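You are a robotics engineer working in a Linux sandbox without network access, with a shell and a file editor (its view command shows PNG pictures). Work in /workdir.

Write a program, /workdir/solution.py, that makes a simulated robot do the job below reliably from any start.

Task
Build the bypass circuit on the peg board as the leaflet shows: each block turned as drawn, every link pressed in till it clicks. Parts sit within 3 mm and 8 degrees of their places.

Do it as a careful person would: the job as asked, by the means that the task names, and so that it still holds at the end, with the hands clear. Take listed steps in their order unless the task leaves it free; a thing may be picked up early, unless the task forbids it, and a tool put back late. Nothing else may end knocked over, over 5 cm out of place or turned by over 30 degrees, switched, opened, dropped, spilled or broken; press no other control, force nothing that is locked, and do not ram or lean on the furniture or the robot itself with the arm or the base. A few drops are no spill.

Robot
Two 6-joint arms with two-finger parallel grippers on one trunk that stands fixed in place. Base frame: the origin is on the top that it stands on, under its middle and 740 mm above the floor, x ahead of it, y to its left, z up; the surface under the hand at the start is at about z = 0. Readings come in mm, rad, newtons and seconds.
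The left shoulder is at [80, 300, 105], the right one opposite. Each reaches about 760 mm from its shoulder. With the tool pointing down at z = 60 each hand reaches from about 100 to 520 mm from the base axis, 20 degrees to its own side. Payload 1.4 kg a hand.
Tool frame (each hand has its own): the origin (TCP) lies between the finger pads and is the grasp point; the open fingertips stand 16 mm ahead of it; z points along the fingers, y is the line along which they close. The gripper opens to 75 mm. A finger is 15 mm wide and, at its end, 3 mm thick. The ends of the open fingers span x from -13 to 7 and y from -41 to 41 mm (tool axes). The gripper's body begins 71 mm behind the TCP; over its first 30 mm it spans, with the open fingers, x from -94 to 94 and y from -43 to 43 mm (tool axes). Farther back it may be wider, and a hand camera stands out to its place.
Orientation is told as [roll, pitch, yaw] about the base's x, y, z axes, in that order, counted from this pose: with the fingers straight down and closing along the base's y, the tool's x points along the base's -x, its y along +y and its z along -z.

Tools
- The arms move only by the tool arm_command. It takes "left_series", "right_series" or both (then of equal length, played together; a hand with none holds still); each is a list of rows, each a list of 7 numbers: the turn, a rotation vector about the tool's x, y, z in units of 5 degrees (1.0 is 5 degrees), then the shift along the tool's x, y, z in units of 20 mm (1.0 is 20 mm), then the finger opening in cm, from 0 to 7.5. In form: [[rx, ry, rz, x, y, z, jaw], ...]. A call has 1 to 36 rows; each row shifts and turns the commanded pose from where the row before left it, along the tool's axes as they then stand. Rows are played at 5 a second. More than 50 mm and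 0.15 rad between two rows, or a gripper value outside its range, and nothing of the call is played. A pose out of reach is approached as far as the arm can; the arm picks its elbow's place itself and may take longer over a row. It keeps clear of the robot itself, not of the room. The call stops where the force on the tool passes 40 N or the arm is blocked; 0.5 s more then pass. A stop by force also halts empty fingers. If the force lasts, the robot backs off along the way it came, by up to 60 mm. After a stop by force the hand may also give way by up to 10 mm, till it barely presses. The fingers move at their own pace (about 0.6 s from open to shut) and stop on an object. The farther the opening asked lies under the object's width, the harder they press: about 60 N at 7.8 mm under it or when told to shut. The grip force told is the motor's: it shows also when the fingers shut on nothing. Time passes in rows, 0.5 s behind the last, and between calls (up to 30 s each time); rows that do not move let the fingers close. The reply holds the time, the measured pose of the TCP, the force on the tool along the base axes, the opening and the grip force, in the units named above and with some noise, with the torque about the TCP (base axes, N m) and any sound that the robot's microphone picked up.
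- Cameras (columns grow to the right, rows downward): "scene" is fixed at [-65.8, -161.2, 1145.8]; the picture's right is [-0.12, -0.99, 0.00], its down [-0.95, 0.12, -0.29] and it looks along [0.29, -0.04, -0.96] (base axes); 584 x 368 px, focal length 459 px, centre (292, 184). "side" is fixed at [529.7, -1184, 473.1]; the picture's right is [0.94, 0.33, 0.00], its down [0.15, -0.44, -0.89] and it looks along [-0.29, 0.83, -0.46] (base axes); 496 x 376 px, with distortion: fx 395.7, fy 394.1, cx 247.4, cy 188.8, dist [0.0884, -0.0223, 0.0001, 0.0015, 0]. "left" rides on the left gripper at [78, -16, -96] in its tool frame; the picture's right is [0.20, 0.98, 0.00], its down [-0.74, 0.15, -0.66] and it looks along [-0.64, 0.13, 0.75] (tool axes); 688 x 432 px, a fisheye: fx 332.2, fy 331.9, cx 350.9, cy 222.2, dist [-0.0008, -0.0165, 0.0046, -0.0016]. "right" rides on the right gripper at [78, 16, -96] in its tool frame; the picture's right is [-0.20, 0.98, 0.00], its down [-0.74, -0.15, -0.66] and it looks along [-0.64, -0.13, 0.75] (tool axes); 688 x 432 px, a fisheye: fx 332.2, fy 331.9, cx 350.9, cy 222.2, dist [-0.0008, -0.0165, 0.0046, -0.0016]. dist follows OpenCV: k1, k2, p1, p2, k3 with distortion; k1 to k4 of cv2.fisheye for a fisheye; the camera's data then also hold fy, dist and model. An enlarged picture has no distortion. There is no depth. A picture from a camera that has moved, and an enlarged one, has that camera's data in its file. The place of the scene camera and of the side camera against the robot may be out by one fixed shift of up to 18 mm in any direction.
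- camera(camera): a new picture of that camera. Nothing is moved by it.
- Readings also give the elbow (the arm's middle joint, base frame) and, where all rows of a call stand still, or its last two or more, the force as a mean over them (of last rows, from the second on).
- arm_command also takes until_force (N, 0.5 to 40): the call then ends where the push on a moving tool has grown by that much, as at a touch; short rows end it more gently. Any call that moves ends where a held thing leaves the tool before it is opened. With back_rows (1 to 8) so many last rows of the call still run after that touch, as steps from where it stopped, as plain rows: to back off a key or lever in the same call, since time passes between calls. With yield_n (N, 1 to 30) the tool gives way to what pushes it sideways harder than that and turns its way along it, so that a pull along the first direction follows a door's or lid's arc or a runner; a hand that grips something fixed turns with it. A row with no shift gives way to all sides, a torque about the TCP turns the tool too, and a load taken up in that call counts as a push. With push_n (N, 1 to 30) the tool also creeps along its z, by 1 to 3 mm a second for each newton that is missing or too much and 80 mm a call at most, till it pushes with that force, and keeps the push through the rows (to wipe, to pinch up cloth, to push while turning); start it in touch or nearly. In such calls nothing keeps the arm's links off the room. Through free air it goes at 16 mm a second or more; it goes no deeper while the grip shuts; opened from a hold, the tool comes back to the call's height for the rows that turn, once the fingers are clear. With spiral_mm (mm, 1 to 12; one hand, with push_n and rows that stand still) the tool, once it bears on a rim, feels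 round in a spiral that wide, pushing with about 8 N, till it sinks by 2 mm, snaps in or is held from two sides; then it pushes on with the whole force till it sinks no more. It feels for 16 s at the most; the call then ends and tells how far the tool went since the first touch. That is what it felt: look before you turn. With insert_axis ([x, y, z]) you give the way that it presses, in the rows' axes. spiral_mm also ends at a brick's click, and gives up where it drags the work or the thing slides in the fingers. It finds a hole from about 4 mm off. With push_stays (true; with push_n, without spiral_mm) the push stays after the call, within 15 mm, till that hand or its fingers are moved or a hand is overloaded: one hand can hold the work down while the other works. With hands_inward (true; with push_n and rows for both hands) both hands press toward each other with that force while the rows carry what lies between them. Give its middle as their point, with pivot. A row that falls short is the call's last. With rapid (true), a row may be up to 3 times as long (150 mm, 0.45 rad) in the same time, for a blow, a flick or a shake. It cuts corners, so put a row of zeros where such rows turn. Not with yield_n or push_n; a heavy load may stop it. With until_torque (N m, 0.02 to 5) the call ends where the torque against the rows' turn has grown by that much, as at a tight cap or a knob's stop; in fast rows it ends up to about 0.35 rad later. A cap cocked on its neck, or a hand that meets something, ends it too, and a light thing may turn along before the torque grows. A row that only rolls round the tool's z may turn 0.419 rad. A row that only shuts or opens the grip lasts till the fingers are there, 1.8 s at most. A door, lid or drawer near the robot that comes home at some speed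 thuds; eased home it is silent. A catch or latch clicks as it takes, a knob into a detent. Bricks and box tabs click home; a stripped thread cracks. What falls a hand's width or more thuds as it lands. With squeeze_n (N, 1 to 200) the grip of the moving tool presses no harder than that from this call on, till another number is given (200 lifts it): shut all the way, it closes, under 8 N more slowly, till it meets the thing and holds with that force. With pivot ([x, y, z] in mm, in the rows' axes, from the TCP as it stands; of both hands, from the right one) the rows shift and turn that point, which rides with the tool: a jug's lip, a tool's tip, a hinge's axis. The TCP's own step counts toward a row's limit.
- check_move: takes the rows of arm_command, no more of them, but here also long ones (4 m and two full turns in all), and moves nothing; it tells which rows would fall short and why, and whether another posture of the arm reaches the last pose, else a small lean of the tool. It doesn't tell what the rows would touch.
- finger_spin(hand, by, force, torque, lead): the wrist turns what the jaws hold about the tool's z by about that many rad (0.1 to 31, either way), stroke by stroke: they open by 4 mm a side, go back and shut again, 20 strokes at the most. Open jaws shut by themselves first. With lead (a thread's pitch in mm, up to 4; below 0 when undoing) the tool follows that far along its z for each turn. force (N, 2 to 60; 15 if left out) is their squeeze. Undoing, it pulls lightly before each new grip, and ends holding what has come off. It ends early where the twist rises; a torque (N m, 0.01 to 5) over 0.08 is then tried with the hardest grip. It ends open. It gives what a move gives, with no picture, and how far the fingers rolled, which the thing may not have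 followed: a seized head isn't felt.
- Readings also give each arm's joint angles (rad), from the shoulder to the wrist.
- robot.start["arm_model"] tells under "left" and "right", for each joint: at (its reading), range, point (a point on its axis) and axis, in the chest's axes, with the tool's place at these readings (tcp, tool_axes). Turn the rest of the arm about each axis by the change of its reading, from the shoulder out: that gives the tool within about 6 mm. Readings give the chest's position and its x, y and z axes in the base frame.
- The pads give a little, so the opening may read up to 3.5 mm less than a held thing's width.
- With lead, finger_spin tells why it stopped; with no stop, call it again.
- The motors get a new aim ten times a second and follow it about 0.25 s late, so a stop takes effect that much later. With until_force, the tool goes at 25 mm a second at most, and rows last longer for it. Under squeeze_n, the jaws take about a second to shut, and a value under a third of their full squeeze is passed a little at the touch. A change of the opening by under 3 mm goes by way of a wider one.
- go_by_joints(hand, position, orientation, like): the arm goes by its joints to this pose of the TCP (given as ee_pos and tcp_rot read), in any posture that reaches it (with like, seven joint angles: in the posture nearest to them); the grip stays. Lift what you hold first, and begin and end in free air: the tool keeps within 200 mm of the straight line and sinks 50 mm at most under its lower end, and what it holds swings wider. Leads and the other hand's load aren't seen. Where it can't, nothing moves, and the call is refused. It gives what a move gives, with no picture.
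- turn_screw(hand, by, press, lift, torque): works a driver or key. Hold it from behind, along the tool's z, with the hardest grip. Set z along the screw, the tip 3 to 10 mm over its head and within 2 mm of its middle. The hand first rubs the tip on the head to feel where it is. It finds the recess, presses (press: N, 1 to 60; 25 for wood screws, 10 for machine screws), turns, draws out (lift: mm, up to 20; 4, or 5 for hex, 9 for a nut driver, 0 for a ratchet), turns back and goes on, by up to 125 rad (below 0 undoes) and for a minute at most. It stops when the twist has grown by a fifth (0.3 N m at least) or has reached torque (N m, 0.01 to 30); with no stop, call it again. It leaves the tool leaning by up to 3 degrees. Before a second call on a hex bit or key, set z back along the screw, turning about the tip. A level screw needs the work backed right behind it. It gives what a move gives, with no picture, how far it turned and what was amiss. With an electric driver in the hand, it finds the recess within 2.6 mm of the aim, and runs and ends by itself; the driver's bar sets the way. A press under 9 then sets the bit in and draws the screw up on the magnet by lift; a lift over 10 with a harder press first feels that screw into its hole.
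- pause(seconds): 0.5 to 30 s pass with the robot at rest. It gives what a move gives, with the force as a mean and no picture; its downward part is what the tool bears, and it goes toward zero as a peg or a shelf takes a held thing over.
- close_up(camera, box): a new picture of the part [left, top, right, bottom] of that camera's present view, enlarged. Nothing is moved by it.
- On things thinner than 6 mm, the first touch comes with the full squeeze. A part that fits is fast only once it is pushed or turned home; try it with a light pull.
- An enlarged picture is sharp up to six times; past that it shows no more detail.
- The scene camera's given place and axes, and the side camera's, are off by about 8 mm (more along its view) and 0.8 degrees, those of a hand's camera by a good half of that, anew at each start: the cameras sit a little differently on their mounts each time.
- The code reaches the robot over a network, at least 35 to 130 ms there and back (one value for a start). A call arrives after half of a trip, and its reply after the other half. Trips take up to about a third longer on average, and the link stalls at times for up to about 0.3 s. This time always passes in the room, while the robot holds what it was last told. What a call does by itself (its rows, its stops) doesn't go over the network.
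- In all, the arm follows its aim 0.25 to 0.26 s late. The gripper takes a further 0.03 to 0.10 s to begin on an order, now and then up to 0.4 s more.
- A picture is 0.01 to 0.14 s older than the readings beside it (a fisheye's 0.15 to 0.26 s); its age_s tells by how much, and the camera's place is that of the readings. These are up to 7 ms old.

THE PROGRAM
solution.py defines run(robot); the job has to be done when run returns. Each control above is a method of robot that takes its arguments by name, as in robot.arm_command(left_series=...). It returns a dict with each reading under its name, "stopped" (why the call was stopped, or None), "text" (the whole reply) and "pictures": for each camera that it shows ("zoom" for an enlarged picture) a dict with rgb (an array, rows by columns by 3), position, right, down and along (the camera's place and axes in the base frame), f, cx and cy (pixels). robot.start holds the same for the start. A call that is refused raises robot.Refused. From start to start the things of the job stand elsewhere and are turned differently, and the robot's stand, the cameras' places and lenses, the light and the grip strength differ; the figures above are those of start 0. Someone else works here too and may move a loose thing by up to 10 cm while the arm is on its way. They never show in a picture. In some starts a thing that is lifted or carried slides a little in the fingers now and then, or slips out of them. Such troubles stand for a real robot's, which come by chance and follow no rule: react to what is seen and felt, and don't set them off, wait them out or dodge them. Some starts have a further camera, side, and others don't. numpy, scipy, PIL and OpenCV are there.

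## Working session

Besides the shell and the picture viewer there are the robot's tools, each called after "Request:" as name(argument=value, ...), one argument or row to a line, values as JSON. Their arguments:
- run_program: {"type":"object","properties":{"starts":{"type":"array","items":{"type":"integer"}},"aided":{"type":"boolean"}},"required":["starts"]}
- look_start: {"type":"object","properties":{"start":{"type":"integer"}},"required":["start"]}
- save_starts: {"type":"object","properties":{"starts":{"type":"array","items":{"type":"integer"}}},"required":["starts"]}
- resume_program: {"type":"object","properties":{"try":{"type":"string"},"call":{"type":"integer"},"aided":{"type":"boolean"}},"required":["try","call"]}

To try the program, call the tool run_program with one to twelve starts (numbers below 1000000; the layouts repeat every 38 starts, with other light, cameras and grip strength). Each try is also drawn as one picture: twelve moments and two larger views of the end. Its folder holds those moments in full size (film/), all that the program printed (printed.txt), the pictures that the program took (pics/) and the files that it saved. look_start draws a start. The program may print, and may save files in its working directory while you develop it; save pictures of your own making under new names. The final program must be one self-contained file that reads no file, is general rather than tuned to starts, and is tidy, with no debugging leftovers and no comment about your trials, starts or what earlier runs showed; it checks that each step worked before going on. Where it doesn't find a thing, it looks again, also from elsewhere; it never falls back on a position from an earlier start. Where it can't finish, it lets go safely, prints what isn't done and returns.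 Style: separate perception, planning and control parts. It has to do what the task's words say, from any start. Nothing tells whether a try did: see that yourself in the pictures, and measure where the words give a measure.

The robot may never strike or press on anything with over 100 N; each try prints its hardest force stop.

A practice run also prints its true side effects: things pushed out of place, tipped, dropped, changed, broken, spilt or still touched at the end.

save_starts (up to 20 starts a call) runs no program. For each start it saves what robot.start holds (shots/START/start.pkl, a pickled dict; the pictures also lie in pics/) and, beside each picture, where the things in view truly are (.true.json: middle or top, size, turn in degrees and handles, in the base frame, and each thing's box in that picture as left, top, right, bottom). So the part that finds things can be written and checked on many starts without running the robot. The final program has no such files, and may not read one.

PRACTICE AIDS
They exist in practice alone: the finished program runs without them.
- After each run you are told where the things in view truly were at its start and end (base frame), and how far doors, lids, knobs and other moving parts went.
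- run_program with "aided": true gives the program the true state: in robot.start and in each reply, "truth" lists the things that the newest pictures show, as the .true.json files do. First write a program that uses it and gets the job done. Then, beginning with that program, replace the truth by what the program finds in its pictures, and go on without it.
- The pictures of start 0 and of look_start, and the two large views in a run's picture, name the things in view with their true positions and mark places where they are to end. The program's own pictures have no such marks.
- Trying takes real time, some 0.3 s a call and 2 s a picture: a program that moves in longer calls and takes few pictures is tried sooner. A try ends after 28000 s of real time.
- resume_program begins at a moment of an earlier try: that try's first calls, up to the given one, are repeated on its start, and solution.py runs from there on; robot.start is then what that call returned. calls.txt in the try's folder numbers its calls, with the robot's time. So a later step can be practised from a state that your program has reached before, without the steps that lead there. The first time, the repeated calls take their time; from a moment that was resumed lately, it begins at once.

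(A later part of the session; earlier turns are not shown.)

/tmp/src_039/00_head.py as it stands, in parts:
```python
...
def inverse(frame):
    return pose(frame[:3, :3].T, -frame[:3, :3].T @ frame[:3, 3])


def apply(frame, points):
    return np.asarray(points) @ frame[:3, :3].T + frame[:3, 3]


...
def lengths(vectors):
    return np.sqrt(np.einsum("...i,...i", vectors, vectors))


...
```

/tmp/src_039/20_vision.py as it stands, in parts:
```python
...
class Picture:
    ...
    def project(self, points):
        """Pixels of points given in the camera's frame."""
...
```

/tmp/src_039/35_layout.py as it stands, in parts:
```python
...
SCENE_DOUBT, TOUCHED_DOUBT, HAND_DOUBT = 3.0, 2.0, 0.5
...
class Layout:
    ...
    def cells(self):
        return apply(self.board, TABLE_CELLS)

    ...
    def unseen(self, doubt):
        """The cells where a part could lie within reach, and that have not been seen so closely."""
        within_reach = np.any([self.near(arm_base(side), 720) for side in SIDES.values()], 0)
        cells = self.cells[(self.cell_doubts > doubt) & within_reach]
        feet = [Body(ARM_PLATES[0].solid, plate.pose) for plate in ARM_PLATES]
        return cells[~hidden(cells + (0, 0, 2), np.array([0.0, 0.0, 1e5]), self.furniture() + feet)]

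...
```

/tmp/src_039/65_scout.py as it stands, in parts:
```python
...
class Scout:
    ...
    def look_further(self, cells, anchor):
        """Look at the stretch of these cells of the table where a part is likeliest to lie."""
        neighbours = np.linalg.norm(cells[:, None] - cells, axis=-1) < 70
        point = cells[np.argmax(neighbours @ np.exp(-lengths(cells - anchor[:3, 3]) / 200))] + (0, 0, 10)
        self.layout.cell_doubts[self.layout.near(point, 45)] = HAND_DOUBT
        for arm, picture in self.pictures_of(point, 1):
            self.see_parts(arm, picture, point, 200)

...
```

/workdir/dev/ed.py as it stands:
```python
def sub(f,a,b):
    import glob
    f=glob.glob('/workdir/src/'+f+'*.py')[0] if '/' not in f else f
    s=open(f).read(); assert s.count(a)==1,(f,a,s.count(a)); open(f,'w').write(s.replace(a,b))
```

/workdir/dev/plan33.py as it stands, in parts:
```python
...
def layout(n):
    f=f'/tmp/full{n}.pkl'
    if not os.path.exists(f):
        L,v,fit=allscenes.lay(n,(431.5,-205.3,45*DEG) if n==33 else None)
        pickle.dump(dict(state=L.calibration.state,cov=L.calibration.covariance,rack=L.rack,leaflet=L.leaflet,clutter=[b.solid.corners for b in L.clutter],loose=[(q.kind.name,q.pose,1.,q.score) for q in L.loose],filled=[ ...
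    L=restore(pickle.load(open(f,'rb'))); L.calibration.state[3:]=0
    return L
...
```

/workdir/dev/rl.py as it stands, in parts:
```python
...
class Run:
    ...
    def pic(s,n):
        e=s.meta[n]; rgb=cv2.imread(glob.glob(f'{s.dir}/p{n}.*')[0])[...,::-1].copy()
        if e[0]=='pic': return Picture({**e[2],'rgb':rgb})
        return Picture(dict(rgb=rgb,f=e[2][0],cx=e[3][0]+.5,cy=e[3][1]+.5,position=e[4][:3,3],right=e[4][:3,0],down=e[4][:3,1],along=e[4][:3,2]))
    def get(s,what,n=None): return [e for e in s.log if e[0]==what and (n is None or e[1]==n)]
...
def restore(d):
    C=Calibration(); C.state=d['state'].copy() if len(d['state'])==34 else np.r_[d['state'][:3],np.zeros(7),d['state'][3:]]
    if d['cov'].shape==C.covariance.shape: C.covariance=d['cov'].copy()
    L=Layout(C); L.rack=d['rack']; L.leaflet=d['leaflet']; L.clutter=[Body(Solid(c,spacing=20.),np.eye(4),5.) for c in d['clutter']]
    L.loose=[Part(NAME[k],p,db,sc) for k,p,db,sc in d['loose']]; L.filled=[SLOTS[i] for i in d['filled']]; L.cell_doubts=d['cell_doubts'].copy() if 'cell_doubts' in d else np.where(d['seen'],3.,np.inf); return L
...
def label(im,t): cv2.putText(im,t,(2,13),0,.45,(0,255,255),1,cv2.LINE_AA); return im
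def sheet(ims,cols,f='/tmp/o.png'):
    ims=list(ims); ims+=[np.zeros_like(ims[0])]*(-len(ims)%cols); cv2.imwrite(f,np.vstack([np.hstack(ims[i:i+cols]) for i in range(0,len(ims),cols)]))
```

```bash
cd /workdir/dev; export OMP_NUM_THREADS=1; cat > srch.py <<'E'
from rl import *
R=Run('041_start391'); B=[e for e in R.get('before') if e[1]>=820]
t=np.array([45,-48,6.])
ims=[]
for e in B:
    L=restore(e[5]); c=L.cells; k=np.argsort(lengths(c-t))[:4]
    mid=apply(L.board,[*np.ravel(e[3])[:2],0]) if 0 else e[3]
    isscene=R.meta[e[1]][0]=='scene'
    if isscene or e is B[0] or e is B[-1] or B.index(e)%6==0: print(e[1],'scene' if isscene else '',np.round(mid[:2]),L.cell_doubts[k],len(L.unseen(3.)),len(L.unseen(.5)))
    if isscene and not ims:
        p=R.pic(e[1]); u=p.project(apply(inverse(e[2]),t)).astype(int); print(u,p.rgb.shape)
        im=p.rgb[...,::-1].copy(); un=L.unseen(3.)
        for q in p.project(apply(inverse(e[2]),un)).astype(int): cv2.circle(im,tuple(map(int,q)),3,(0,0,255),-1)
        for f in B:
            if R.meta[f[1]][0]!='scene':
                q=p.project(apply(inverse(e[2]),f[3])).astype(int); cv2.putText(im,str(B.index(f)),tuple(map(int,q)),0,.9,(255,0,0),2)
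        cv2.circle(im,tuple(map(int,u)),30,(0,255,255),2)
        ims.append(im)
cv2.imwrite('/tmp/o.png',cv2.resize(ims[0],None,fx=.7,fy=.7,interpolation=cv2.INTER_AREA))
E
python3 srch.py
```

```text
826  [ 272. -147.] [inf inf inf inf] 440 1627
854 scene [ 370. -243.] [inf inf inf inf] 377 1459
[832 866] (1104, 1752, 3)
874  [ 558. -118.] [inf inf inf inf] 303 1436
892  [ 572. -408.] [inf inf inf inf] 303 1423
911  [ 562. -167.] [inf inf inf inf] 303 1409
929  [ 272. -163.] [inf inf inf inf] 303 1405
947  [ 429. -221.] [inf inf inf inf] 223 1293
967  [ 551. -319.] [inf inf inf inf] 165 1166
995 scene [ 370. -243.] [inf inf inf inf] 149 1072
1007  [ 574. -445.] [inf inf inf inf] 149 1072
1025  [ 563. -262.] [inf inf inf inf] 149 1069
1045  [ 310. -125.] [inf inf inf inf] 149 1066
1063  [ 273. -163.] [inf inf inf inf] 149 1066
1082  [  60. -749.] [inf inf inf inf] 149 863
1118  [  42. -870.] [inf inf inf inf] 147 729
1149  [ 111. -308.] [inf inf inf inf] 134 636
1173  [ 549. -219.] [inf inf inf inf] 129 476
1203  [ 474. -273.] [inf inf inf inf] 125 431
1230  [ 408. -162.] [inf inf inf inf] 108 409
1259  [64. 11.] [inf 0.5 inf inf] 86 240
1315  [286. -64.] [inf 0.5 inf inf] 86 237
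```

View /tmp/o.png

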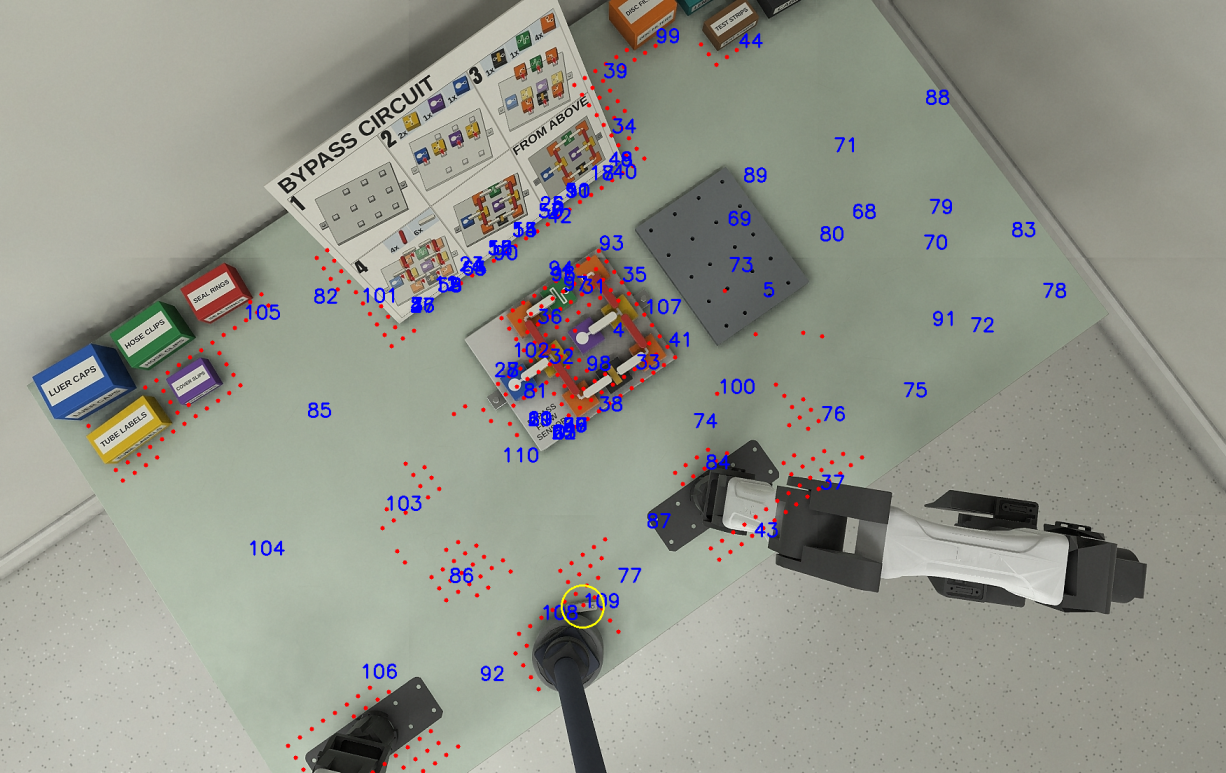

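```bash
cd /workdir/dev; export OMP_NUM_THREADS=1; grep -n -A3 "def overlaps" ../src/*.py; python3 - <<'E'
from ed import sub
sub('65','''    def look_further(self, cells, anchor):
        """Look at the stretch of these cells of the table where a part is likeliest to lie."""
        neighbours = np.linalg.norm(cells[:, None] - cells, axis=-1) < 70
        point = cells[np.argmax(neighbours @ np.exp(-lengths(cells - anchor[:3, 3]) / 200))] + (0, 0, 10)
''','''    def look_further(self, cells, anchors):
        """Look at the stretch of these cells of the table where a part is likeliest to lie: near the anchors."""
        odds = np.exp(-lengths((cells[:, None] - anchors)[..., :2]) / 200).sum(1)
        point = cells[np.argmax((lengths(cells[:, None] - cells) < 70) @ odds)] + (0, 0, 10)
''')
sub('65','''        anchor = self.layout.rack if for_links and self.layout.rack is not None else self.layout.board
        for doubt, most in ((SCENE_DOUBT, 2), (SCENE_DOUBT, 14), (HAND_DOUBT, 40)):
            for hint in [hint for hint in self.layout.hints if hint.kind in kinds][:most]:
                self.layout.hints.remove(hint)
                yield functools.partial(self.inspect, hint.centre, hint.kind)
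            for _ in range(most):
                if len(cells := self.layout.unseen(doubt)):
                    yield functools.partial(self.look_further, cells, anchor)
''','''        home = self.layout.rack if for_links and self.layout.rack is not None else self.layout.board
        anchors = np.array([home[:3, 3], *(part.centre for part in self.layout.lost if part.kind in kinds)])
        followed = []
        for doubt, most in ((SCENE_DOUBT, 2), (SCENE_DOUBT, 14), (SCENE_DOUBT, 30), (HAND_DOUBT, 60)):
            for hint in [hint for hint in self.layout.hints if hint.kind in kinds][:most]:
                self.layout.hints.remove(hint)
                if doubt == HAND_DOUBT or not any(map(hint.overlaps, followed)):
                    followed.append(hint)
                    yield functools.partial(self.inspect, hint.centre, hint.kind)
            for _ in range(most):
                if len(cells := self.layout.unseen(doubt)):
                    yield functools.partial(self.look_further, cells, anchors)
''')
E
python3 build.py trace.py; python3 lint.py; cat ../src/22_detect.py | sed -n '/^class Finder/,$p'
```

```text
../src/22_detect.py:97:    def overlaps(self, other):
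../src/22_detect.py-98-        core = self.kind.centre + np.outer(np.linspace(-0.4, 0.4, 9), (self.kind.size[0], 0, 0))
../src/22_detect.py-99-        inside = apply(inverse(other.pose) @ self.pose, core) - other.kind.centre
../src/22_detect.py-100-        return bool(np.any(np.all(np.abs(inside) < other.kind.size / 2 + (0, 2, 0), 1)))
2744 lines
undefined []
unused ['run']
self attrs []
long []
class Finder:
    """Finds loose parts in a view, given what they can rest on, what can hide them, and the board's own outline."""

    def __init__(self, view, supports, blockers, familiar):
        self.view, self.ground, self.blockers = view, Room(supports), blockers
        self.picture, self.camera = view
        self.eye = self.camera[:3, 3]
        self.familiar = image_normals(self.picture, inverse(self.camera), *familiar)

    def floors(self, kind, point):
        """The heights of the surfaces on which a part near this point could rest."""
        x, y = np.mgrid[-1:1:7j, -1:1:7j].reshape(2, -1) * kind.size[0] / 2
        probes = np.stack([point[0] + x, point[1] + y, np.zeros_like(x)], 1)
        heights = np.zeros(len(probes))
        for body in self.ground.bodies:
            top = round(apply(body.pose, body.solid.corners)[:, 2].max())
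            heights = np.maximum(heights, top * hidden(probes, np.array([*point[:2], 1e4]), [body]))
        return np.unique(heights)

    def on_sight(self, point, height):
        """The point at this height that shows where the given one does."""
        return self.eye + (point - self.eye) * (self.eye[2] - height) / (self.eye[2] - point[2])

    def outline(self, kind, place):
        """The pixels and normals of a part's outline."""
        points, tangents, _ = kind.shape.outline(apply(inverse(place), self.eye))
        return image_normals(self.picture, inverse(self.camera) @ place, points, tangents)

    def is_sunk(self, kind, fit):
        """Whether a fitted link would reach into what it rests on or lies beside."""
        return kind.is_link and (apply(fit.pose, kind.bounds.corners)[:, 2].min() < -6
                                 or self.ground.clearance([Body(kind.shape.covers[0], fit.pose)], 0.0) < -4)

    def unproven(self, kind, fit):
        """A fit that wasn't held to a surface, with less credit, the more so if it is level and yet floats."""
        feet = [apply(fit.pose, solid.corners)[:, 2].min() for solid in (kind.bounds, kind.shape.covers[0])]
        height = np.abs(np.subtract.outer(feet, self.floors(kind, fit.pose[:3, 3]))).min()
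        is_level = np.abs(fit.pose[2, :3]).max() > np.cos(10 * DEG)
        return replace(fit, score=fit.score - LEANING_COST - is_level * np.interp(height, (0.5, 2.5), (0, 50)))

    def fit_resting(self, kind, point, yaw, rotations):
        """The best fit of a kind to a patch of its colour, over some attitudes and the heights it could rest at."""
        floors = self.floors(kind, point)
        rests = [(floor, spread(1.2, 10, 10, 1.5), True) for floor in floors]
        rests += [((low + high) / 2 - 3, spread(10, 10, 10, 4), False) for low, high in zip(floors, floors[1:])]
        twists = twist_grid(0, 0, (10 * DEG, 5 * DEG), (8, 2), (8, 2), 0)
        fits = []
        for rotation, (floor, deviation, is_flat) in itertools.product(rotations, rests):
            attitude = pose(rotation, -rotation @ kind.centre)
            height = floor - apply(attitude, kind.bounds.corners)[:, 2].min()
            guess = flat_pose(*self.on_sight(point, height + 0.3 * kind.size[2])[:2], yaw, height)
            fit = find_pose([(kind.shape, attitude)], self.view, guess, deviation, twists, 4, self.blockers, 1)
            fit = replace(fit, pose=fit.pose @ attitude)
            fits.append(fit if is_flat else self.unproven(kind, fit))
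        return max(fits, key=lambda fit: fit.score - 60 * self.is_sunk(kind, fit))

    def fit_leaning(self, kind, point, yaw):
        """The best fit of a kind to a patch of its colour, over all the ways it could lean."""
        floors = self.floors(kind, point)
        middle = self.on_sight(point, (floors[0] + floors[-1]) / 2 + (10 if kind.is_link else 17))
        centres = middle + twist_grid(0, 0, 0, (10, 2.5), (10, 2.5), 0)[:, 3:] @ self.camera[:3, :3].T
        places = self.picture.project(apply(inverse(self.camera), np.vstack([middle, centres])))
        options = []
        for rotation in leanings(kind, yaw):
            attitude = pose(rotation, -rotation @ kind.centre)
            pixels, normals = self.outline(kind, shift(*middle) @ attitude)
            evidence = edge_evidence(self.picture, pixels[::3] + places[1:, None] - places[0], normals[::3], 4)
            options.append(((evidence.max() - 0.3) * len(pixels) ** 0.5, centres[evidence.argmax()], attitude))
        fits = []
        for _, centre, attitude in sorted(options, key=lambda option: -option[0])[:10]:
            fit = fit_pose([(kind.shape, attitude)], self.view, shift(*centre), spread(10, 10, 10, 7), self.blockers,
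                           (4, 3, 1.5, 0.8))
            fits.append(replace(fit, pose=fit.pose @ attitude, score=fit.score - 2 * LEANING_COST))
        return max(fits, key=lambda fit: fit.score)

    def track(self, part):
        """Fit a part near the place and in the attitude that it is known to have."""
        place = shift(*part.centre)
        attitude = inverse(place) @ part.pose
        twists = twist_grid(0, 0, (10 * DEG, 5 * DEG), (14, 2), (14, 2), (3, 3))
        fit = find_pose([(part.kind.shape, attitude)], self.view, place, spread(3, 10, 10, 3), twists, 4, self.blockers)
        top = fit.pose[:3, 3] + (0, 0, 0.3 * part.kind.size[2])
        fit = self.unproven(part.kind, replace(fit, pose=fit.pose @ attitude))
        return max(fit, self.fit_resting(part.kind, top, 0.0, [squared(fit.pose)]), key=lambda fit: fit.score)

    def recognise(self, kind, point, yaw, strength):
        """Fit a kind to a patch of its colour: upright or, where that is in doubt, tipped over or leaning."""
        fit = self.fit_resting(kind, point, yaw, attitudes(kind, False))
        if fit.firmness > 0.3 if kind.is_link else fit.support < 0.7:
            tipped = self.fit_resting(kind, point, yaw, attitudes(kind, True))
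            if tipped.score > fit.score and (kind.is_link or tipped.support > 0.8):
                fit = tipped
        if kind.is_link:
            may_lean = fit.support < 0.7 and strength > 0.4 and len(self.floors(kind, point)) > 1
        else:
            may_lean = (fit.support < 0.7 or fit.pose[2, 2] < 0.5) and strength > 0.25
        if may_lean:
            leaning = self.fit_leaning(kind, point, yaw)
            is_propped = not kind.is_link or self.ground.clearance([Body(kind.bounds, leaning.pose)], 2.0) < 2
            if leaning.score > max(fit.score, 90) and leaning.support > 0.8 and is_propped:
                fit = leaning
        return fit

    def discounted(self, kind, fit):
        """A fit without the credit for those of its edges that the board and the parts on it account for."""
        pixels, normals = self.outline(kind, fit.pose)
        reach = 0.5 + 2 * self.picture.focal[0] / pose_gap(self.camera, fit.pose)[0]
        around = np.all((pixels.min(0) - reach < self.familiar[0]) & (self.familiar[0] < pixels.max(0) + reach), 1)
        near = np.linalg.norm(pixels[:, None] - self.familiar[0][around], axis=-1) < reach
        alike = np.abs(normals @ self.familiar[1][around].T) > np.cos(20 * DEG)
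        return replace(fit, score=fit.score - fit.count * np.any(near & alike, 1).mean())

    def find(self, tops, wanted, known):
        """The parts in some top views, and hints of more: clear patches of a part's colour that don't fit its shape.

        `wanted` tells how many of each kind there may be, `known` lists likely ones.
        """
        fits, hints = [(part.kind, self.discounted(part.kind, self.track(part))) for part in known], []
        for (top, extra), (kind, count) in itertools.product(zip(tops, (12, 3)), wanted.items()):
            for point, yaw, strength in top.patches(kind, count + extra):
                settled = [Body(other.bounds, fit.pose, -2.0) for other, fit in fits
                           if not other.is_link and fit.support > 0.85 and fit.score > 160]
                if hidden(self.on_sight(point, 0.0)[None], self.eye, settled)[0]:
                    continue
                fit = self.discounted(kind, self.recognise(kind, point, yaw, strength))
                if (fit.score * fit.firmness > (60 if kind is WHITE_LINK else 35)
                        and share_in_view(kind, fit, self.view) > 0.55):
                    fits.append((kind, fit))
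                if strength > 0.4 and fit.support > 0.45 and fit.score > -0.2 * fit.count:
                    hints.append(Part(kind, fit.pose, score=min(strength, 0.7) * fit.support))
        candidates = [Part(kind, fit.pose, score=fit.score) for kind, fit in fits
                      if fit.support > 0.6 and fit.firmness > 0.38 and fit.score > 55 and not self.is_sunk(kind, fit)]
        found = []
        for part in sorted(candidates + hints, key=lambda part: -part.score):
            if not any(part.overlaps(other) or other.overlaps(part) for other in found):
                found.append(part)
        return [part for part in found if part in candidates], [part for part in found if part in hints]
```

```bash
cd /workdir/dev; export OMP_NUM_THREADS=1; python3 build.py; python3 lint.py; wc -l /workdir/solution.py; cat /workdir/src/65_scout.py
```

```text
2658 lines
undefined []
unused ['run']
self attrs []
long []
2658 /workdir/solution.py
# ======================================================================
# Control: going about and looking
# ======================================================================

class Scout:
    """Moves the arms about the table and keeps the layout up to date from their cameras."""

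    def __init__(self, rig):
        self.rig, self.arms, self.calibration = rig, rig.arms, rig.calibration
        self.layout = Layout(rig.calibration)
        self.scene_camera = None
        self.chores = collections.deque()   # looks to take as soon as the hands are free

    def room(self, arm):
        loose = [part.body for part in self.layout.loose]
        return Room(self.layout.fixed_bodies() + loose + self.arms[-arm.side].bodies, BLOCK_HEIGHT)

    def travel(self, arm, goal, wanted=12.0):
        """Take an arm to a posture by a free way."""
        if goal is None:
            raise Trouble(f"the {arm.name} hand can't reach its aim")
        goal = arm.posture.limited(goal)
        room, tool = self.room(arm), forward(arm.side, goal)
        for attempt in range(3):
            distance, angle = pose_gap(arm.tool, tool)
            if attempt and distance < 8 and angle < 3 * DEG:
                return
            paths = (find_path(arm.posture, room, arm.joints, goal, gap) for gap in (wanted, wanted / 2, 2.0))
            is_near = distance < 20 and angle < 6 * DEG
            path = sweep(arm.posture, arm.joints, goal) if is_near else next(filter(None, paths), None)
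            if path is None:
                raise Trouble(f"the {arm.name} arm has no free way")
            arm.follow(path)
        if pose_gap(arm.tool, tool)[0] > 12:
            raise Trouble(f"the {arm.name} arm fell short")

    def park(self, arm, wanted=20.0):
        if np.abs(arm.joints - parked(arm.side)).max() > 0.15:
            self.travel(arm, parked(arm.side), wanted)

    def robot_bodies(self):
        return [body for arm in self.arms.values() for body in arm.bodies]

    def screens(self, arm):
        """What of the robot can hide things from this arm's camera."""
        return gripper_blockers(arm.tool, arm.opening) + arm.bodies[:2] + arm.load + self.arms[-arm.side].bodies

    def see_fingers(self, arm, picture):
        fit = fit_fingers((picture, arm.camera), arm.tool, arm.opening)
        if fit.support > 0.7:
            self.calibration.see_fingers(arm.side, inverse(arm.camera) @ fit.pose, fit.covariance)

    def see_board(self, arm, picture):
        """The board's pose as this arm has to reckon with it here, or None."""
        doubt = self.calibration.doubt(arm.side, arm.link_joints)
        fit = self.layout.fit_board((picture, arm.camera), self.screens(arm), doubt)
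        if fit.support < 0.55 or fit.count < 60:
            return None
        seen = inverse(arm.camera) @ fit.pose
        is_believed = self.calibration.see_board(arm.side, arm.link_joints, seen, fit.covariance)
        return arm.camera @ seen if is_believed else None

    def see_load(self, arm, picture):
        """Measure how the held part sits in the hand."""
        (wide, close), part, grasp = arm.two_views(arm.load[0], picture), arm.part, arm.grasp
        held = inverse(grasp.pose)
        if not grasp.is_measured:
            held = held_attitude(close, arm.tool, arm.opening, part.kind, held)
        if (held := fit_load(wide, close, arm.tool, arm.opening, part.kind, held, grasp.is_measured)) is None:
            return
        if not grasp.is_measured:
            part.pose = part.pose @ grasp.pose @ held
        arm.grasp = Grasp(inverse(held), int(np.argmax(np.abs(held[1, :3]))), grasp.width, is_measured=True)

    def see_parts(self, arm, picture, point, radius):
        view, screens = (picture, arm.camera), self.screens(arm)
        self.layout.see_rack(view, screens)
        return self.layout.see_parts(view, screens, point, radius, HAND_DOUBT)

    def views_of(self, point, distances, clearance):
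        """Arms and postures from which a point shows, the best first."""
        options = []
        for arm in self.arms.values():
            room = Room(self.layout.fixed_bodies() + arm_bodies(-arm.side, parked(-arm.side), 75), BLOCK_HEIGHT)
            options += [(cost + 0.3 * np.abs(joints - arm.joints).max(), arm, joints) for cost, joints
                        in viewpoints(replace(arm.posture, opening=75.0), room, point, distances, clearance)]
        return [option[1:] for option in sorted(options, key=lambda option: option[0])]

    def pictures_of(self, point, most, distances=(200, 260, 330), clearance=20.0):
        """Pictures (arm, picture) of a point, each taken from another side."""
        eyes = []
        for arm, joints in self.views_of(point, distances, clearance):
            eye = self.calibration.camera(arm.side, joints)[:3, 3]
            if len(eyes) < most and all(np.linalg.norm(eye - other) > 110 for other in eyes):
                eyes.append(eye)
                self.park(self.arms[-arm.side])
                arm.jaw = 75.0
                self.travel(arm, joints)
                yield arm, arm.picture()

    def find_board(self, scene):
        """Get a first rough place for the board, from the scene camera or else from high over the table."""
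        from_hands = ((picture, arm.camera) for y in (-250.0, 0.0, 250.0)
                      for arm, picture in self.pictures_of(np.array([300.0, y, 0.0]), 1, (440,), 60.0))
        for view in itertools.chain([(scene, scene.told)], from_hands):
            for ranges in ((120, 440, 6), (180, 520, 60)):
                fit = locate(self.layout.board_members(), view, shift(320, 0, 0), ranges, spread(0.8, 2, 10, 10))
                if fit.support > 0.5:
                    self.calibration.state[:3] = *fit.pose[:2, 3], yaw_of(fit.pose)
                    return fit.pose if view[0] is scene else self.layout.board
        raise Trouble("the board was not found")

    def calibrate(self, arm):
        """Learn the arm's errors from those views of the board that tell the most about them."""
        def merit(view):
            cost, joints = view
            doubt = self.calibration.doubt(arm.side, joints) / spread(0.3, 0.3, 1.0, 1.0)
            return np.log1p(doubt ** 2).sum() - 1.2 * cost if good else -abs(cost - 4.7)

        self.park(self.arms[-arm.side], 30.0)
        views = viewpoints(arm.posture, self.room(arm), self.layout.board[:3, 3], (210, 280, 360, 440), 45.0)
        good = 0
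        for _ in range(min(8, len(views))):
            _, joints = views.pop(int(np.argmax([merit(view) for view in views])))
            with contextlib.suppress(Trouble):
                self.travel(arm, joints, 45.0)
            picture = arm.picture()
            self.see_fingers(arm, picture)
            good += self.see_board(arm, picture) is not None
            if good == 4:
                break

    def set_up(self):
        """Clear the scene camera's view, find the board, calibrate both arms on it and take in the table."""
        for arm in self.arms.values():
            self.see_fingers(arm, arm.picture())
            first, last = arm.joints, parked(arm.side)
            drawn_in = [np.array([joints[0], -0.35, 2.0, 1.45, 0.0, 0.0]) for joints in (first, last)]
            arm.follow(joined(sweep(arm.posture, a, b) for a, b in zip([first, *drawn_in], [*drawn_in, last])))
        scene, robot = self.rig.scene_picture(), self.robot_bodies()
        from_board = inverse(self.find_board(scene)) @ scene.told
        rough = self.layout.board
        self.layout.see_fixed_things((scene, rough @ from_board), robot)
        for arm in sorted(self.arms.values(), key=lambda arm: arm.side * rough[1, 3]):
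            self.calibrate(arm)
        self.scene_camera = self.layout.board @ from_board
        self.take_in(scene, robot)

    def take_in(self, scene, robot):
        self.layout.see_fixed_things((scene, self.scene_camera), robot)
        self.layout.see_parts((scene, self.scene_camera), robot, self.layout.board[:3, 3], TABLE_CORNER, SCENE_DOUBT)

    def survey(self):
        """Look at the whole table again through the scene camera."""
        for arm in self.arms.values():
            self.park(arm)
        self.take_in(self.rig.scene_picture(), self.robot_bodies())

    def inspect(self, point, kind=None):
        """Look round a point, from a second side too unless a part of this kind turns up."""
        point = np.array([*point[:2], 10.0])
        elsewhere = [part for part in self.layout.loose if np.linalg.norm(part.centre - point) > 40]
        for arm, picture in self.pictures_of(point, 2):
            if any(part.kind is kind and part not in elsewhere for part in self.see_parts(arm, picture, point, 160)):
                return

    def lose(self, part):
        """Forget a part that isn't where it should be, and look for it round there."""
        self.layout.forget(part)
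        self.chores.append(functools.partial(self.inspect, part.centre, part.kind))

    def look_further(self, cells, anchors):
        """Look at the stretch of these cells of the table where a part is likeliest to lie: near the anchors."""
        odds = np.exp(-lengths((cells[:, None] - anchors)[..., :2]) / 200).sum(1)
        point = cells[np.argmax((lengths(cells[:, None] - cells) < 70) @ odds)] + (0, 0, 10)
        self.layout.cell_doubts[self.layout.near(point, 45)] = HAND_DOUBT
        for arm, picture in self.pictures_of(point, 1):
            self.see_parts(arm, picture, point, 200)

    def search(self, kinds):
        """The looks to take for a missing part of these kinds, from the quickest to the most thorough."""
        for_links = any(kind.is_link for kind in kinds)
        home = self.layout.rack if for_links and self.layout.rack is not None else self.layout.board
        anchors = np.array([home[:3, 3], *(part.centre for part in self.layout.lost if part.kind in kinds)])
        followed = []
        for doubt, most in ((SCENE_DOUBT, 2), (SCENE_DOUBT, 14), (SCENE_DOUBT, 30), (HAND_DOUBT, 60)):
            for hint in [hint for hint in self.layout.hints if hint.kind in kinds][:most]:
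                self.layout.hints.remove(hint)
                if doubt == HAND_DOUBT or not any(map(hint.overlaps, followed)):
                    followed.append(hint)
                    yield functools.partial(self.inspect, hint.centre, hint.kind)
            for _ in range(most):
                if len(cells := self.layout.unseen(doubt)):
                    yield functools.partial(self.look_further, cells, anchors)
            yield self.survey

    def misfits(self, slots, pictures=()):
        """Those of the slots whose parts are seen from two sides not to sit right."""
        middle = apply(self.layout.board, np.mean([slot.pose[:3, 3] for slot in slots], 0))
        doubts = collections.Counter()
        for arm, picture in itertools.chain(pictures, self.pictures_of(middle, 3)):
            if (board := self.see_board(arm, picture)) is not None:
                sits = {slot: self.layout.sits((picture, arm.camera), self.screens(arm), board, slot) for slot in slots}
                slots = [slot for slot in slots if not sits[slot]]
                doubts.update(slot for slot in slots if sits[slot] is not None)
            if not slots:
                break
        return [slot for slot in slots if doubts[slot] >= 2]
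```

```bash
cd /workdir; diff /tmp/solution_v2.py solution.py; ls; ls src
```

```text
2298,2301c2298,2301
<     def look_further(self, cells, anchor):
<         """Look at the stretch of these cells of the table where a part is likeliest to lie."""
<         neighbours = np.linalg.norm(cells[:, None] - cells, axis=-1) < 70
<         point = cells[np.argmax(neighbours @ np.exp(-lengths(cells - anchor[:3, 3]) / 200))] + (0, 0, 10)
---
>     def look_further(self, cells, anchors):
>         """Look at the stretch of these cells of the table where a part is likeliest to lie: near the anchors."""
>         odds = np.exp(-lengths((cells[:, None] - anchors)[..., :2]) / 200).sum(1)
>         point = cells[np.argmax((lengths(cells[:, None] - cells) < 70) @ odds)] + (0, 0, 10)
2309,2310c2309,2312
<         anchor = self.layout.rack if for_links and self.layout.rack is not None else self.layout.board
<         for doubt, most in ((SCENE_DOUBT, 2), (SCENE_DOUBT, 14), (HAND_DOUBT, 40)):
---
>         home = self.layout.rack if for_links and self.layout.rack is not None else self.layout.board
>         anchors = np.array([home[:3, 3], *(part.centre for part in self.layout.lost if part.kind in kinds)])
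>         followed = []
>         for doubt, most in ((SCENE_DOUBT, 2), (SCENE_DOUBT, 14), (SCENE_DOUBT, 30), (HAND_DOUBT, 60)):
2313c2315,2317
<                 yield functools.partial(self.inspect, hint.centre, hint.kind)
---
>                 if doubt == HAND_DOUBT or not any(map(hint.overlaps, followed)):
>                     followed.append(hint)
>                     yield functools.partial(self.inspect, hint.centre, hint.kind)
2316c2320
<                     yield functools.partial(self.look_further, cells, anchor)
---
>                     yield functools.partial(self.look_further, cells, anchors)
dev
pics
runs
shots
solution.py
src
start0
00_head.py
10_shapes.py
12_parts.py
15_arm.py
20_vision.py
22_detect.py
35_layout.py
40_room.py
45_grasps.py
50_planner.py
60_control.py
65_scout.py
68_handler.py
70_job.py
```

```bash
cd /workdir; grep -n "def lengths" -A4 solution.py; grep -n "def overlaps" -A8 solution.py; grep -n "\.lost" solution.py; grep -n "def unseen" -A8 solution.py; grep -n "class Part" -A30 solution.py; cat src/70_job.py
```

```text
127:def lengths(vectors):
128-    return np.sqrt(np.einsum("...i,...i", vectors, vectors))
129-
130-
131-def unit(vectors):
949:    def overlaps(self, other):
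950-        core = self.kind.centre + np.outer(np.linspace(-0.4, 0.4, 9), (self.kind.size[0], 0, 0))
951-        inside = apply(inverse(other.pose) @ self.pose, core) - other.kind.centre
952-        return bool(np.any(np.all(np.abs(inside) < other.kind.size / 2 + (0, 2, 0), 1)))
953-
954-
955-def attitudes(kind, tipped):
956-    """The ways a part can rest, as turns of the upright part."""
957-    if kind.is_link:
1251:        self.lost = []            # parts that may turn up again, and then keep their history
1380:            known = [part for part in self.loose + self.lost if part.kind is fresh.kind and part not in seen
1386:        self.loose, self.lost = seen + unseen, [part for part in self.lost if part not in seen]
1397:            self.lost.append(part)
2310:        anchors = np.array([home[:3, 3], *(part.centre for part in self.layout.lost if part.kind in kinds)])
1305:    def unseen(self, doubt):
1306-        """The cells where a part could lie within reach, and that have not been seen so closely."""
1307-        within_reach = np.any([self.near(arm_base(side), 720) for side in SIDES.values()], 0)
1308-        cells = self.cells[(self.cell_doubts > doubt) & within_reach]
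1309-        feet = [Body(ARM_PLATES[0].solid, plate.pose) for plate in ARM_PLATES]
1310-        return cells[~hidden(cells + (0, 0, 2), np.array([0.0, 0.0, 1e5]), self.furniture() + feet)]
1311-
1312-    def see_fixed_things(self, view, robot):
1313-        """Find the rack, the leaflet and the clutter in the scene camera's view."""
933:class Part:
934-    kind: Kind
935-    pose: np.ndarray
936-    doubt: float = 0.0        # how far off its place may be
937-    score: float = 0.0        # of the fit that found it
938-    attempts: int = 0         # how often it has been gone for
939-    misses: list = field(default_factory=list)   # poses of the tool at which a grasp failed
940-
941-    @property
942-    def centre(self):
943-        return apply(self.pose, self.kind.centre)
944-
945-    @property
946-    def body(self):
947-        return Body(self.kind.bounds, self.pose, self.doubt)
948-
949-    def overlaps(self, other):
950-        core = self.kind.centre + np.outer(np.linspace(-0.4, 0.4, 9), (self.kind.size[0], 0, 0))
951-        inside = apply(inverse(other.pose) @ self.pose, core) - other.kind.centre
952-        return bool(np.any(np.all(np.abs(inside) < other.kind.size / 2 + (0, 2, 0), 1)))
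953-
954-
955-def attitudes(kind, tipped):
956-    """The ways a part can rest, as turns of the upright part."""
957-    if kind.is_link:
958-        return [rot_x(quarter * np.pi / 2) for quarter in ((1, 2, 3) if tipped else (0,))]
959-    quarters = [rot_z(angle) for angle in np.arange(0, kind.period - 0.1, np.pi / 2)]
960-    if not tipped:
961-        return quarters
962-    return [rot_x(np.pi)] + [rot_z(facing * np.pi / 2) @ rot_x(np.pi / 2) @ spin
963-                             for facing in range(4) for spin in quarters]
# ======================================================================
# Control: the job
# ======================================================================

MOST_ATTEMPTS = 10        # on one part
MOST_SETBACKS = 25        # between two seated parts
MOST_BUMPS = 5            # in the whole job
MOST_SECONDS = 6000


class Job(Handler):
    """Fetches the parts one by one and seats them, step by step as the leaflet has it."""

    def open_slots(self):
        """The open slots of the first step that has any."""
        slots = [slot for slot in SLOTS if slot not in self.layout.filled]
        return [slot for slot in slots if slot.step == slots[0].step]

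    def planner(self, part, slots, care):
        return Planner(self.layout, part, slots, {side: arm.joints for side, arm in self.arms.items()}, care)

    def choose(self, parts, sides=(1, -1)):
        """The best plan for one of the parts and one of the hands, or None."""
        def cost(plan):
            return plan.cost + plan.part.attempts + max(0.0, 130 - plan.part.score) / 10

        for care, direct_only in itertools.product(CARES, (True, False)):
            planners = (self.planner(part, self.open_slots(), care) for part in parts)
            plans = filter(None, (planner.plan(sides, direct_only) for planner in planners))
            if plan := min(plans if direct_only else itertools.islice(plans, 2), key=cost, default=None):
                return plan
        return None

    def candidates(self):
        """The loose parts that lie in the way of the open slots, or else those that belong into them."""
        slots, parts = self.open_slots(), [part for part in self.layout.loose if part.attempts < MOST_ATTEMPTS]
        room = Room([Body(slot.kind.berth, self.layout.board @ slot.pose) for slot in slots])
        in_the_way = [part for part in parts if room.clearance([part.body], 0.0) < 0]
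        return sorted(in_the_way or [part for part in parts if any(slot.kind is part.kind for slot in slots)],
                      key=lambda part: (part.attempts, -part.score))

    def look_closely(self, plan, keeps_hand):
        """Go to the hover posture of a plan and see the part from there; gives a fresh plan for it."""
        arm, part = self.arms[plan.side], plan.part
        self.park(self.arms[-arm.side])
        arm.jaw = looking_width(plan.grasp)
        self.travel(arm, plan.hover)
        picture = arm.picture()
        if self.layout.is_on_board(part):
            self.see_board(arm, picture)
        is_seen = part in self.see_parts(arm, picture, part.centre, 100)
        is_hidden = self.layout.share_shown(part, (picture, arm.camera), self.screens(arm)) < 0.8
        is_known = part in self.layout.loose and part.doubt <= HAND_DOUBT
        if not is_seen and not (is_hidden and is_known):
            self.lose(part)
            raise Trouble(f"the {part.kind.name} isn't where it was")
        fresh = (keeps_hand and self.choose([part], [arm.side])) or self.choose([part])
        if fresh is None:
            raise Trouble(f"no grasp was found on the {part.kind.name}")
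        return fresh

    def fetch(self, parts):
        """Pick up one of the parts, after a close look at it."""
        if (plan := self.choose(parts)) is None:
            parts[0].attempts += 4
            parts[0].misses.clear()
            self.chores.append(functools.partial(self.inspect, parts[0].centre, parts[0].kind))
            raise Trouble(f"there is no way to take the {parts[0].kind.name}")
        plan.part.attempts += 1
        try:
            for looks_left in (2, 1, 0):
                arm, plan = self.arms[plan.side], self.look_closely(plan, looks_left < 2)
                distance, angle = pose_gap(arm.tool, forward(plan.side, plan.hover))
                is_in_place = distance < 15 and angle < 10 * DEG
                if plan.side == arm.side and (is_in_place or not looks_left):
                    if not is_in_place:
                        self.travel(arm, plan.hover)
                    return self.pick(arm, plan)
            raise Trouble(f"neither hand is sure of the {plan.part.kind.name}")
        except Trouble:
            plan.part.misses.append(plan.part.pose @ plan.grasp.entry)
            plan.part.doubt = max(plan.part.doubt, TOUCHED_DOUBT)
            raise

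    def deliver(self, arm):
        """Bring the held part into a slot, onto the table or into the other hand; after two failures, put it down."""
        part, other = arm.part, self.arms[-arm.side]
        arm.deliveries += 1
        if arm.deliveries > 4:
            self.let_go(arm)
            return
        self.park(other)
        self.see_load(arm, arm.picture())
        hopeful = arm.deliveries <= 2
        planners = (self.planner(part, self.open_slots() * hopeful, care) for care in CARES[:3])
        delivery = next(filter(None, (planner.delivery(arm.side, arm.grasp, hopeful) for planner in planners)), None)
        if delivery is None:
            raise Trouble(f"there is no place for the {part.kind.name} as it is held")
        if delivery.taken:
            self.hand_over(arm, delivery)
            other.deliveries = 0 if part.kind.is_link else 2   # a block's print has to be seen on the table first
            return
        self.travel(arm, arm.posture.joints_for(lifted(delivery.target @ arm.grasp.pose, HOVER), -0.1))
        if delivery.slot is None:
            self.set_down(arm, delivery.target)
        elif self.seat(arm, delivery.slot, inverse(self.layout.board) @ delivery.target):
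            arm.set_jaw(75)
            self.check([delivery.slot], [(arm, arm.picture())])
        else:
            arm.deliveries = 2
            self.chores.extend([self.check_all, functools.partial(self.inspect, delivery.target[:3, 3])])
            raise Trouble(f"the {delivery.slot} didn't go in")

    def check(self, slots, pictures=()):
        """Make sure that these slots hold their parts; one that doesn't is open again."""
        for slot in self.misfits(slots, pictures) if slots else ():
            print(f"The {slot} doesn't sit right.")
            self.layout.filled.remove(slot)
            self.lose(Part(slot.kind, self.layout.board @ slot.pose, score=200.0))

    def check_all(self):
        self.check(self.layout.uncovered())

    def next_action(self, search):
        """What to do next, or None if there is nothing left to do or to try."""
        for arm in self.arms.values():
            if arm.part:
                return functools.partial(self.deliver, arm)
        if self.chores:
            return self.chores.popleft()
        if not self.open_slots():
            return None
        if parts := self.candidates():
            return functools.partial(self.fetch, parts)
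        for part in self.layout.loose:
            part.attempts = max(0, part.attempts - 1)
        return next(search, None)

    def build(self):
        most_filled, setbacks, search = -1, 0, None
        while setbacks < MOST_SETBACKS and self.rig.bumps < MOST_BUMPS and self.rig.reply["clock"] < MOST_SECONDS:
            if len(self.layout.filled) > most_filled:
                most_filled, setbacks = len(self.layout.filled), 0
                search = self.search({slot.kind for slot in self.open_slots()})
                if most_filled in (sum(not slot.kind.is_link for slot in SLOTS), len(SLOTS)):
                    self.chores.append(self.check_all)
            if (action := self.next_action(search)) is None:
                return
            try:
                action()
                setbacks += 0.1
            except Trouble as trouble:
                print(f"Trouble: {trouble}.")
                setbacks += 1
                for part in self.steady():
                    self.lose(part)

    def finish(self):
        """Leave the hands empty and clear, and tell how far the job got."""
        for arm in self.arms.values():
            with contextlib.suppress(Trouble):
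                if arm.part:
                    self.let_go(arm)
                self.park(arm)
        undone = [str(slot) for slot in SLOTS if slot not in self.layout.filled]
        print("Not done: " + "; ".join(undone) + "." if undone else "The circuit is built.")


def run(robot):
    job = Job(Rig(robot))
    try:
        job.set_up()
        job.build()
    except Trouble as trouble:
        print(f"Giving up: {trouble}.")
    finally:
        job.finish()
```

```bash
cd /workdir; grep -n -i -E "\b(trial|debug|start [0-9]|earlier run|runs?\b|TODO|FIXME|XXX|truth|aided|pickle|open\(|imwrite|np\.save|np\.load)" solution.py; grep -n "print(" solution.py; grep -n "^import\|^from" solution.py
```

```text
1439:    The robot's own check is mimicked by spheres (centre, radius) on the hand and rods (start, run, radius).
1443:    offsets, runs = centres[:, None] - TRUNK_RODS[:, :3], TRUNK_RODS[:, 3:6]
1444:    offsets -= np.clip((offsets * runs).sum(-1) / (runs * runs).sum(-1), 0, 1)[..., None] * runs
2650:def run(robot):
306:def block_print(ports, discs=(), strips=(), width=3.6):
387:WELL_PRINT = block_print([EAST], [((-7.2, 0), 9.2)], [(MIDDLE, EAST)])
394:                 block_print([EAST, NORTH, SOUTH], strips=[(MIDDLE, EAST), (NORTH, SOUTH)]))
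396:                   block_print([EAST, NORTH], strips=[(MIDDLE, EAST), (MIDDLE, NORTH)]))
397:COIL = block_kind("coil block", (-0.72, -0.45, -0.73), np.pi, block_print([EAST, WEST], strips=COIL_STRIPS, width=2.2))
399:                    block_print([EAST, WEST], strips=[(WEST, EAST), ((0, -14.4), (0, 14.4), 10.4)]))
2598:            print(f"The {slot} doesn't sit right.")
2634:                print(f"Trouble: {trouble}.")
2647:        print("Not done: " + "; ".join(undone) + "." if undone else "The circuit is built.")
2656:        print(f"Giving up: {trouble}.")
10:import collections
11:import contextlib
12:import functools
13:import itertools
14:import math
15:from dataclasses import dataclass, field, replace
17:import cv2
18:import numpy as np
19:from scipy.spatial import ConvexHull
20:from scipy.spatial.transform import Rotation
```

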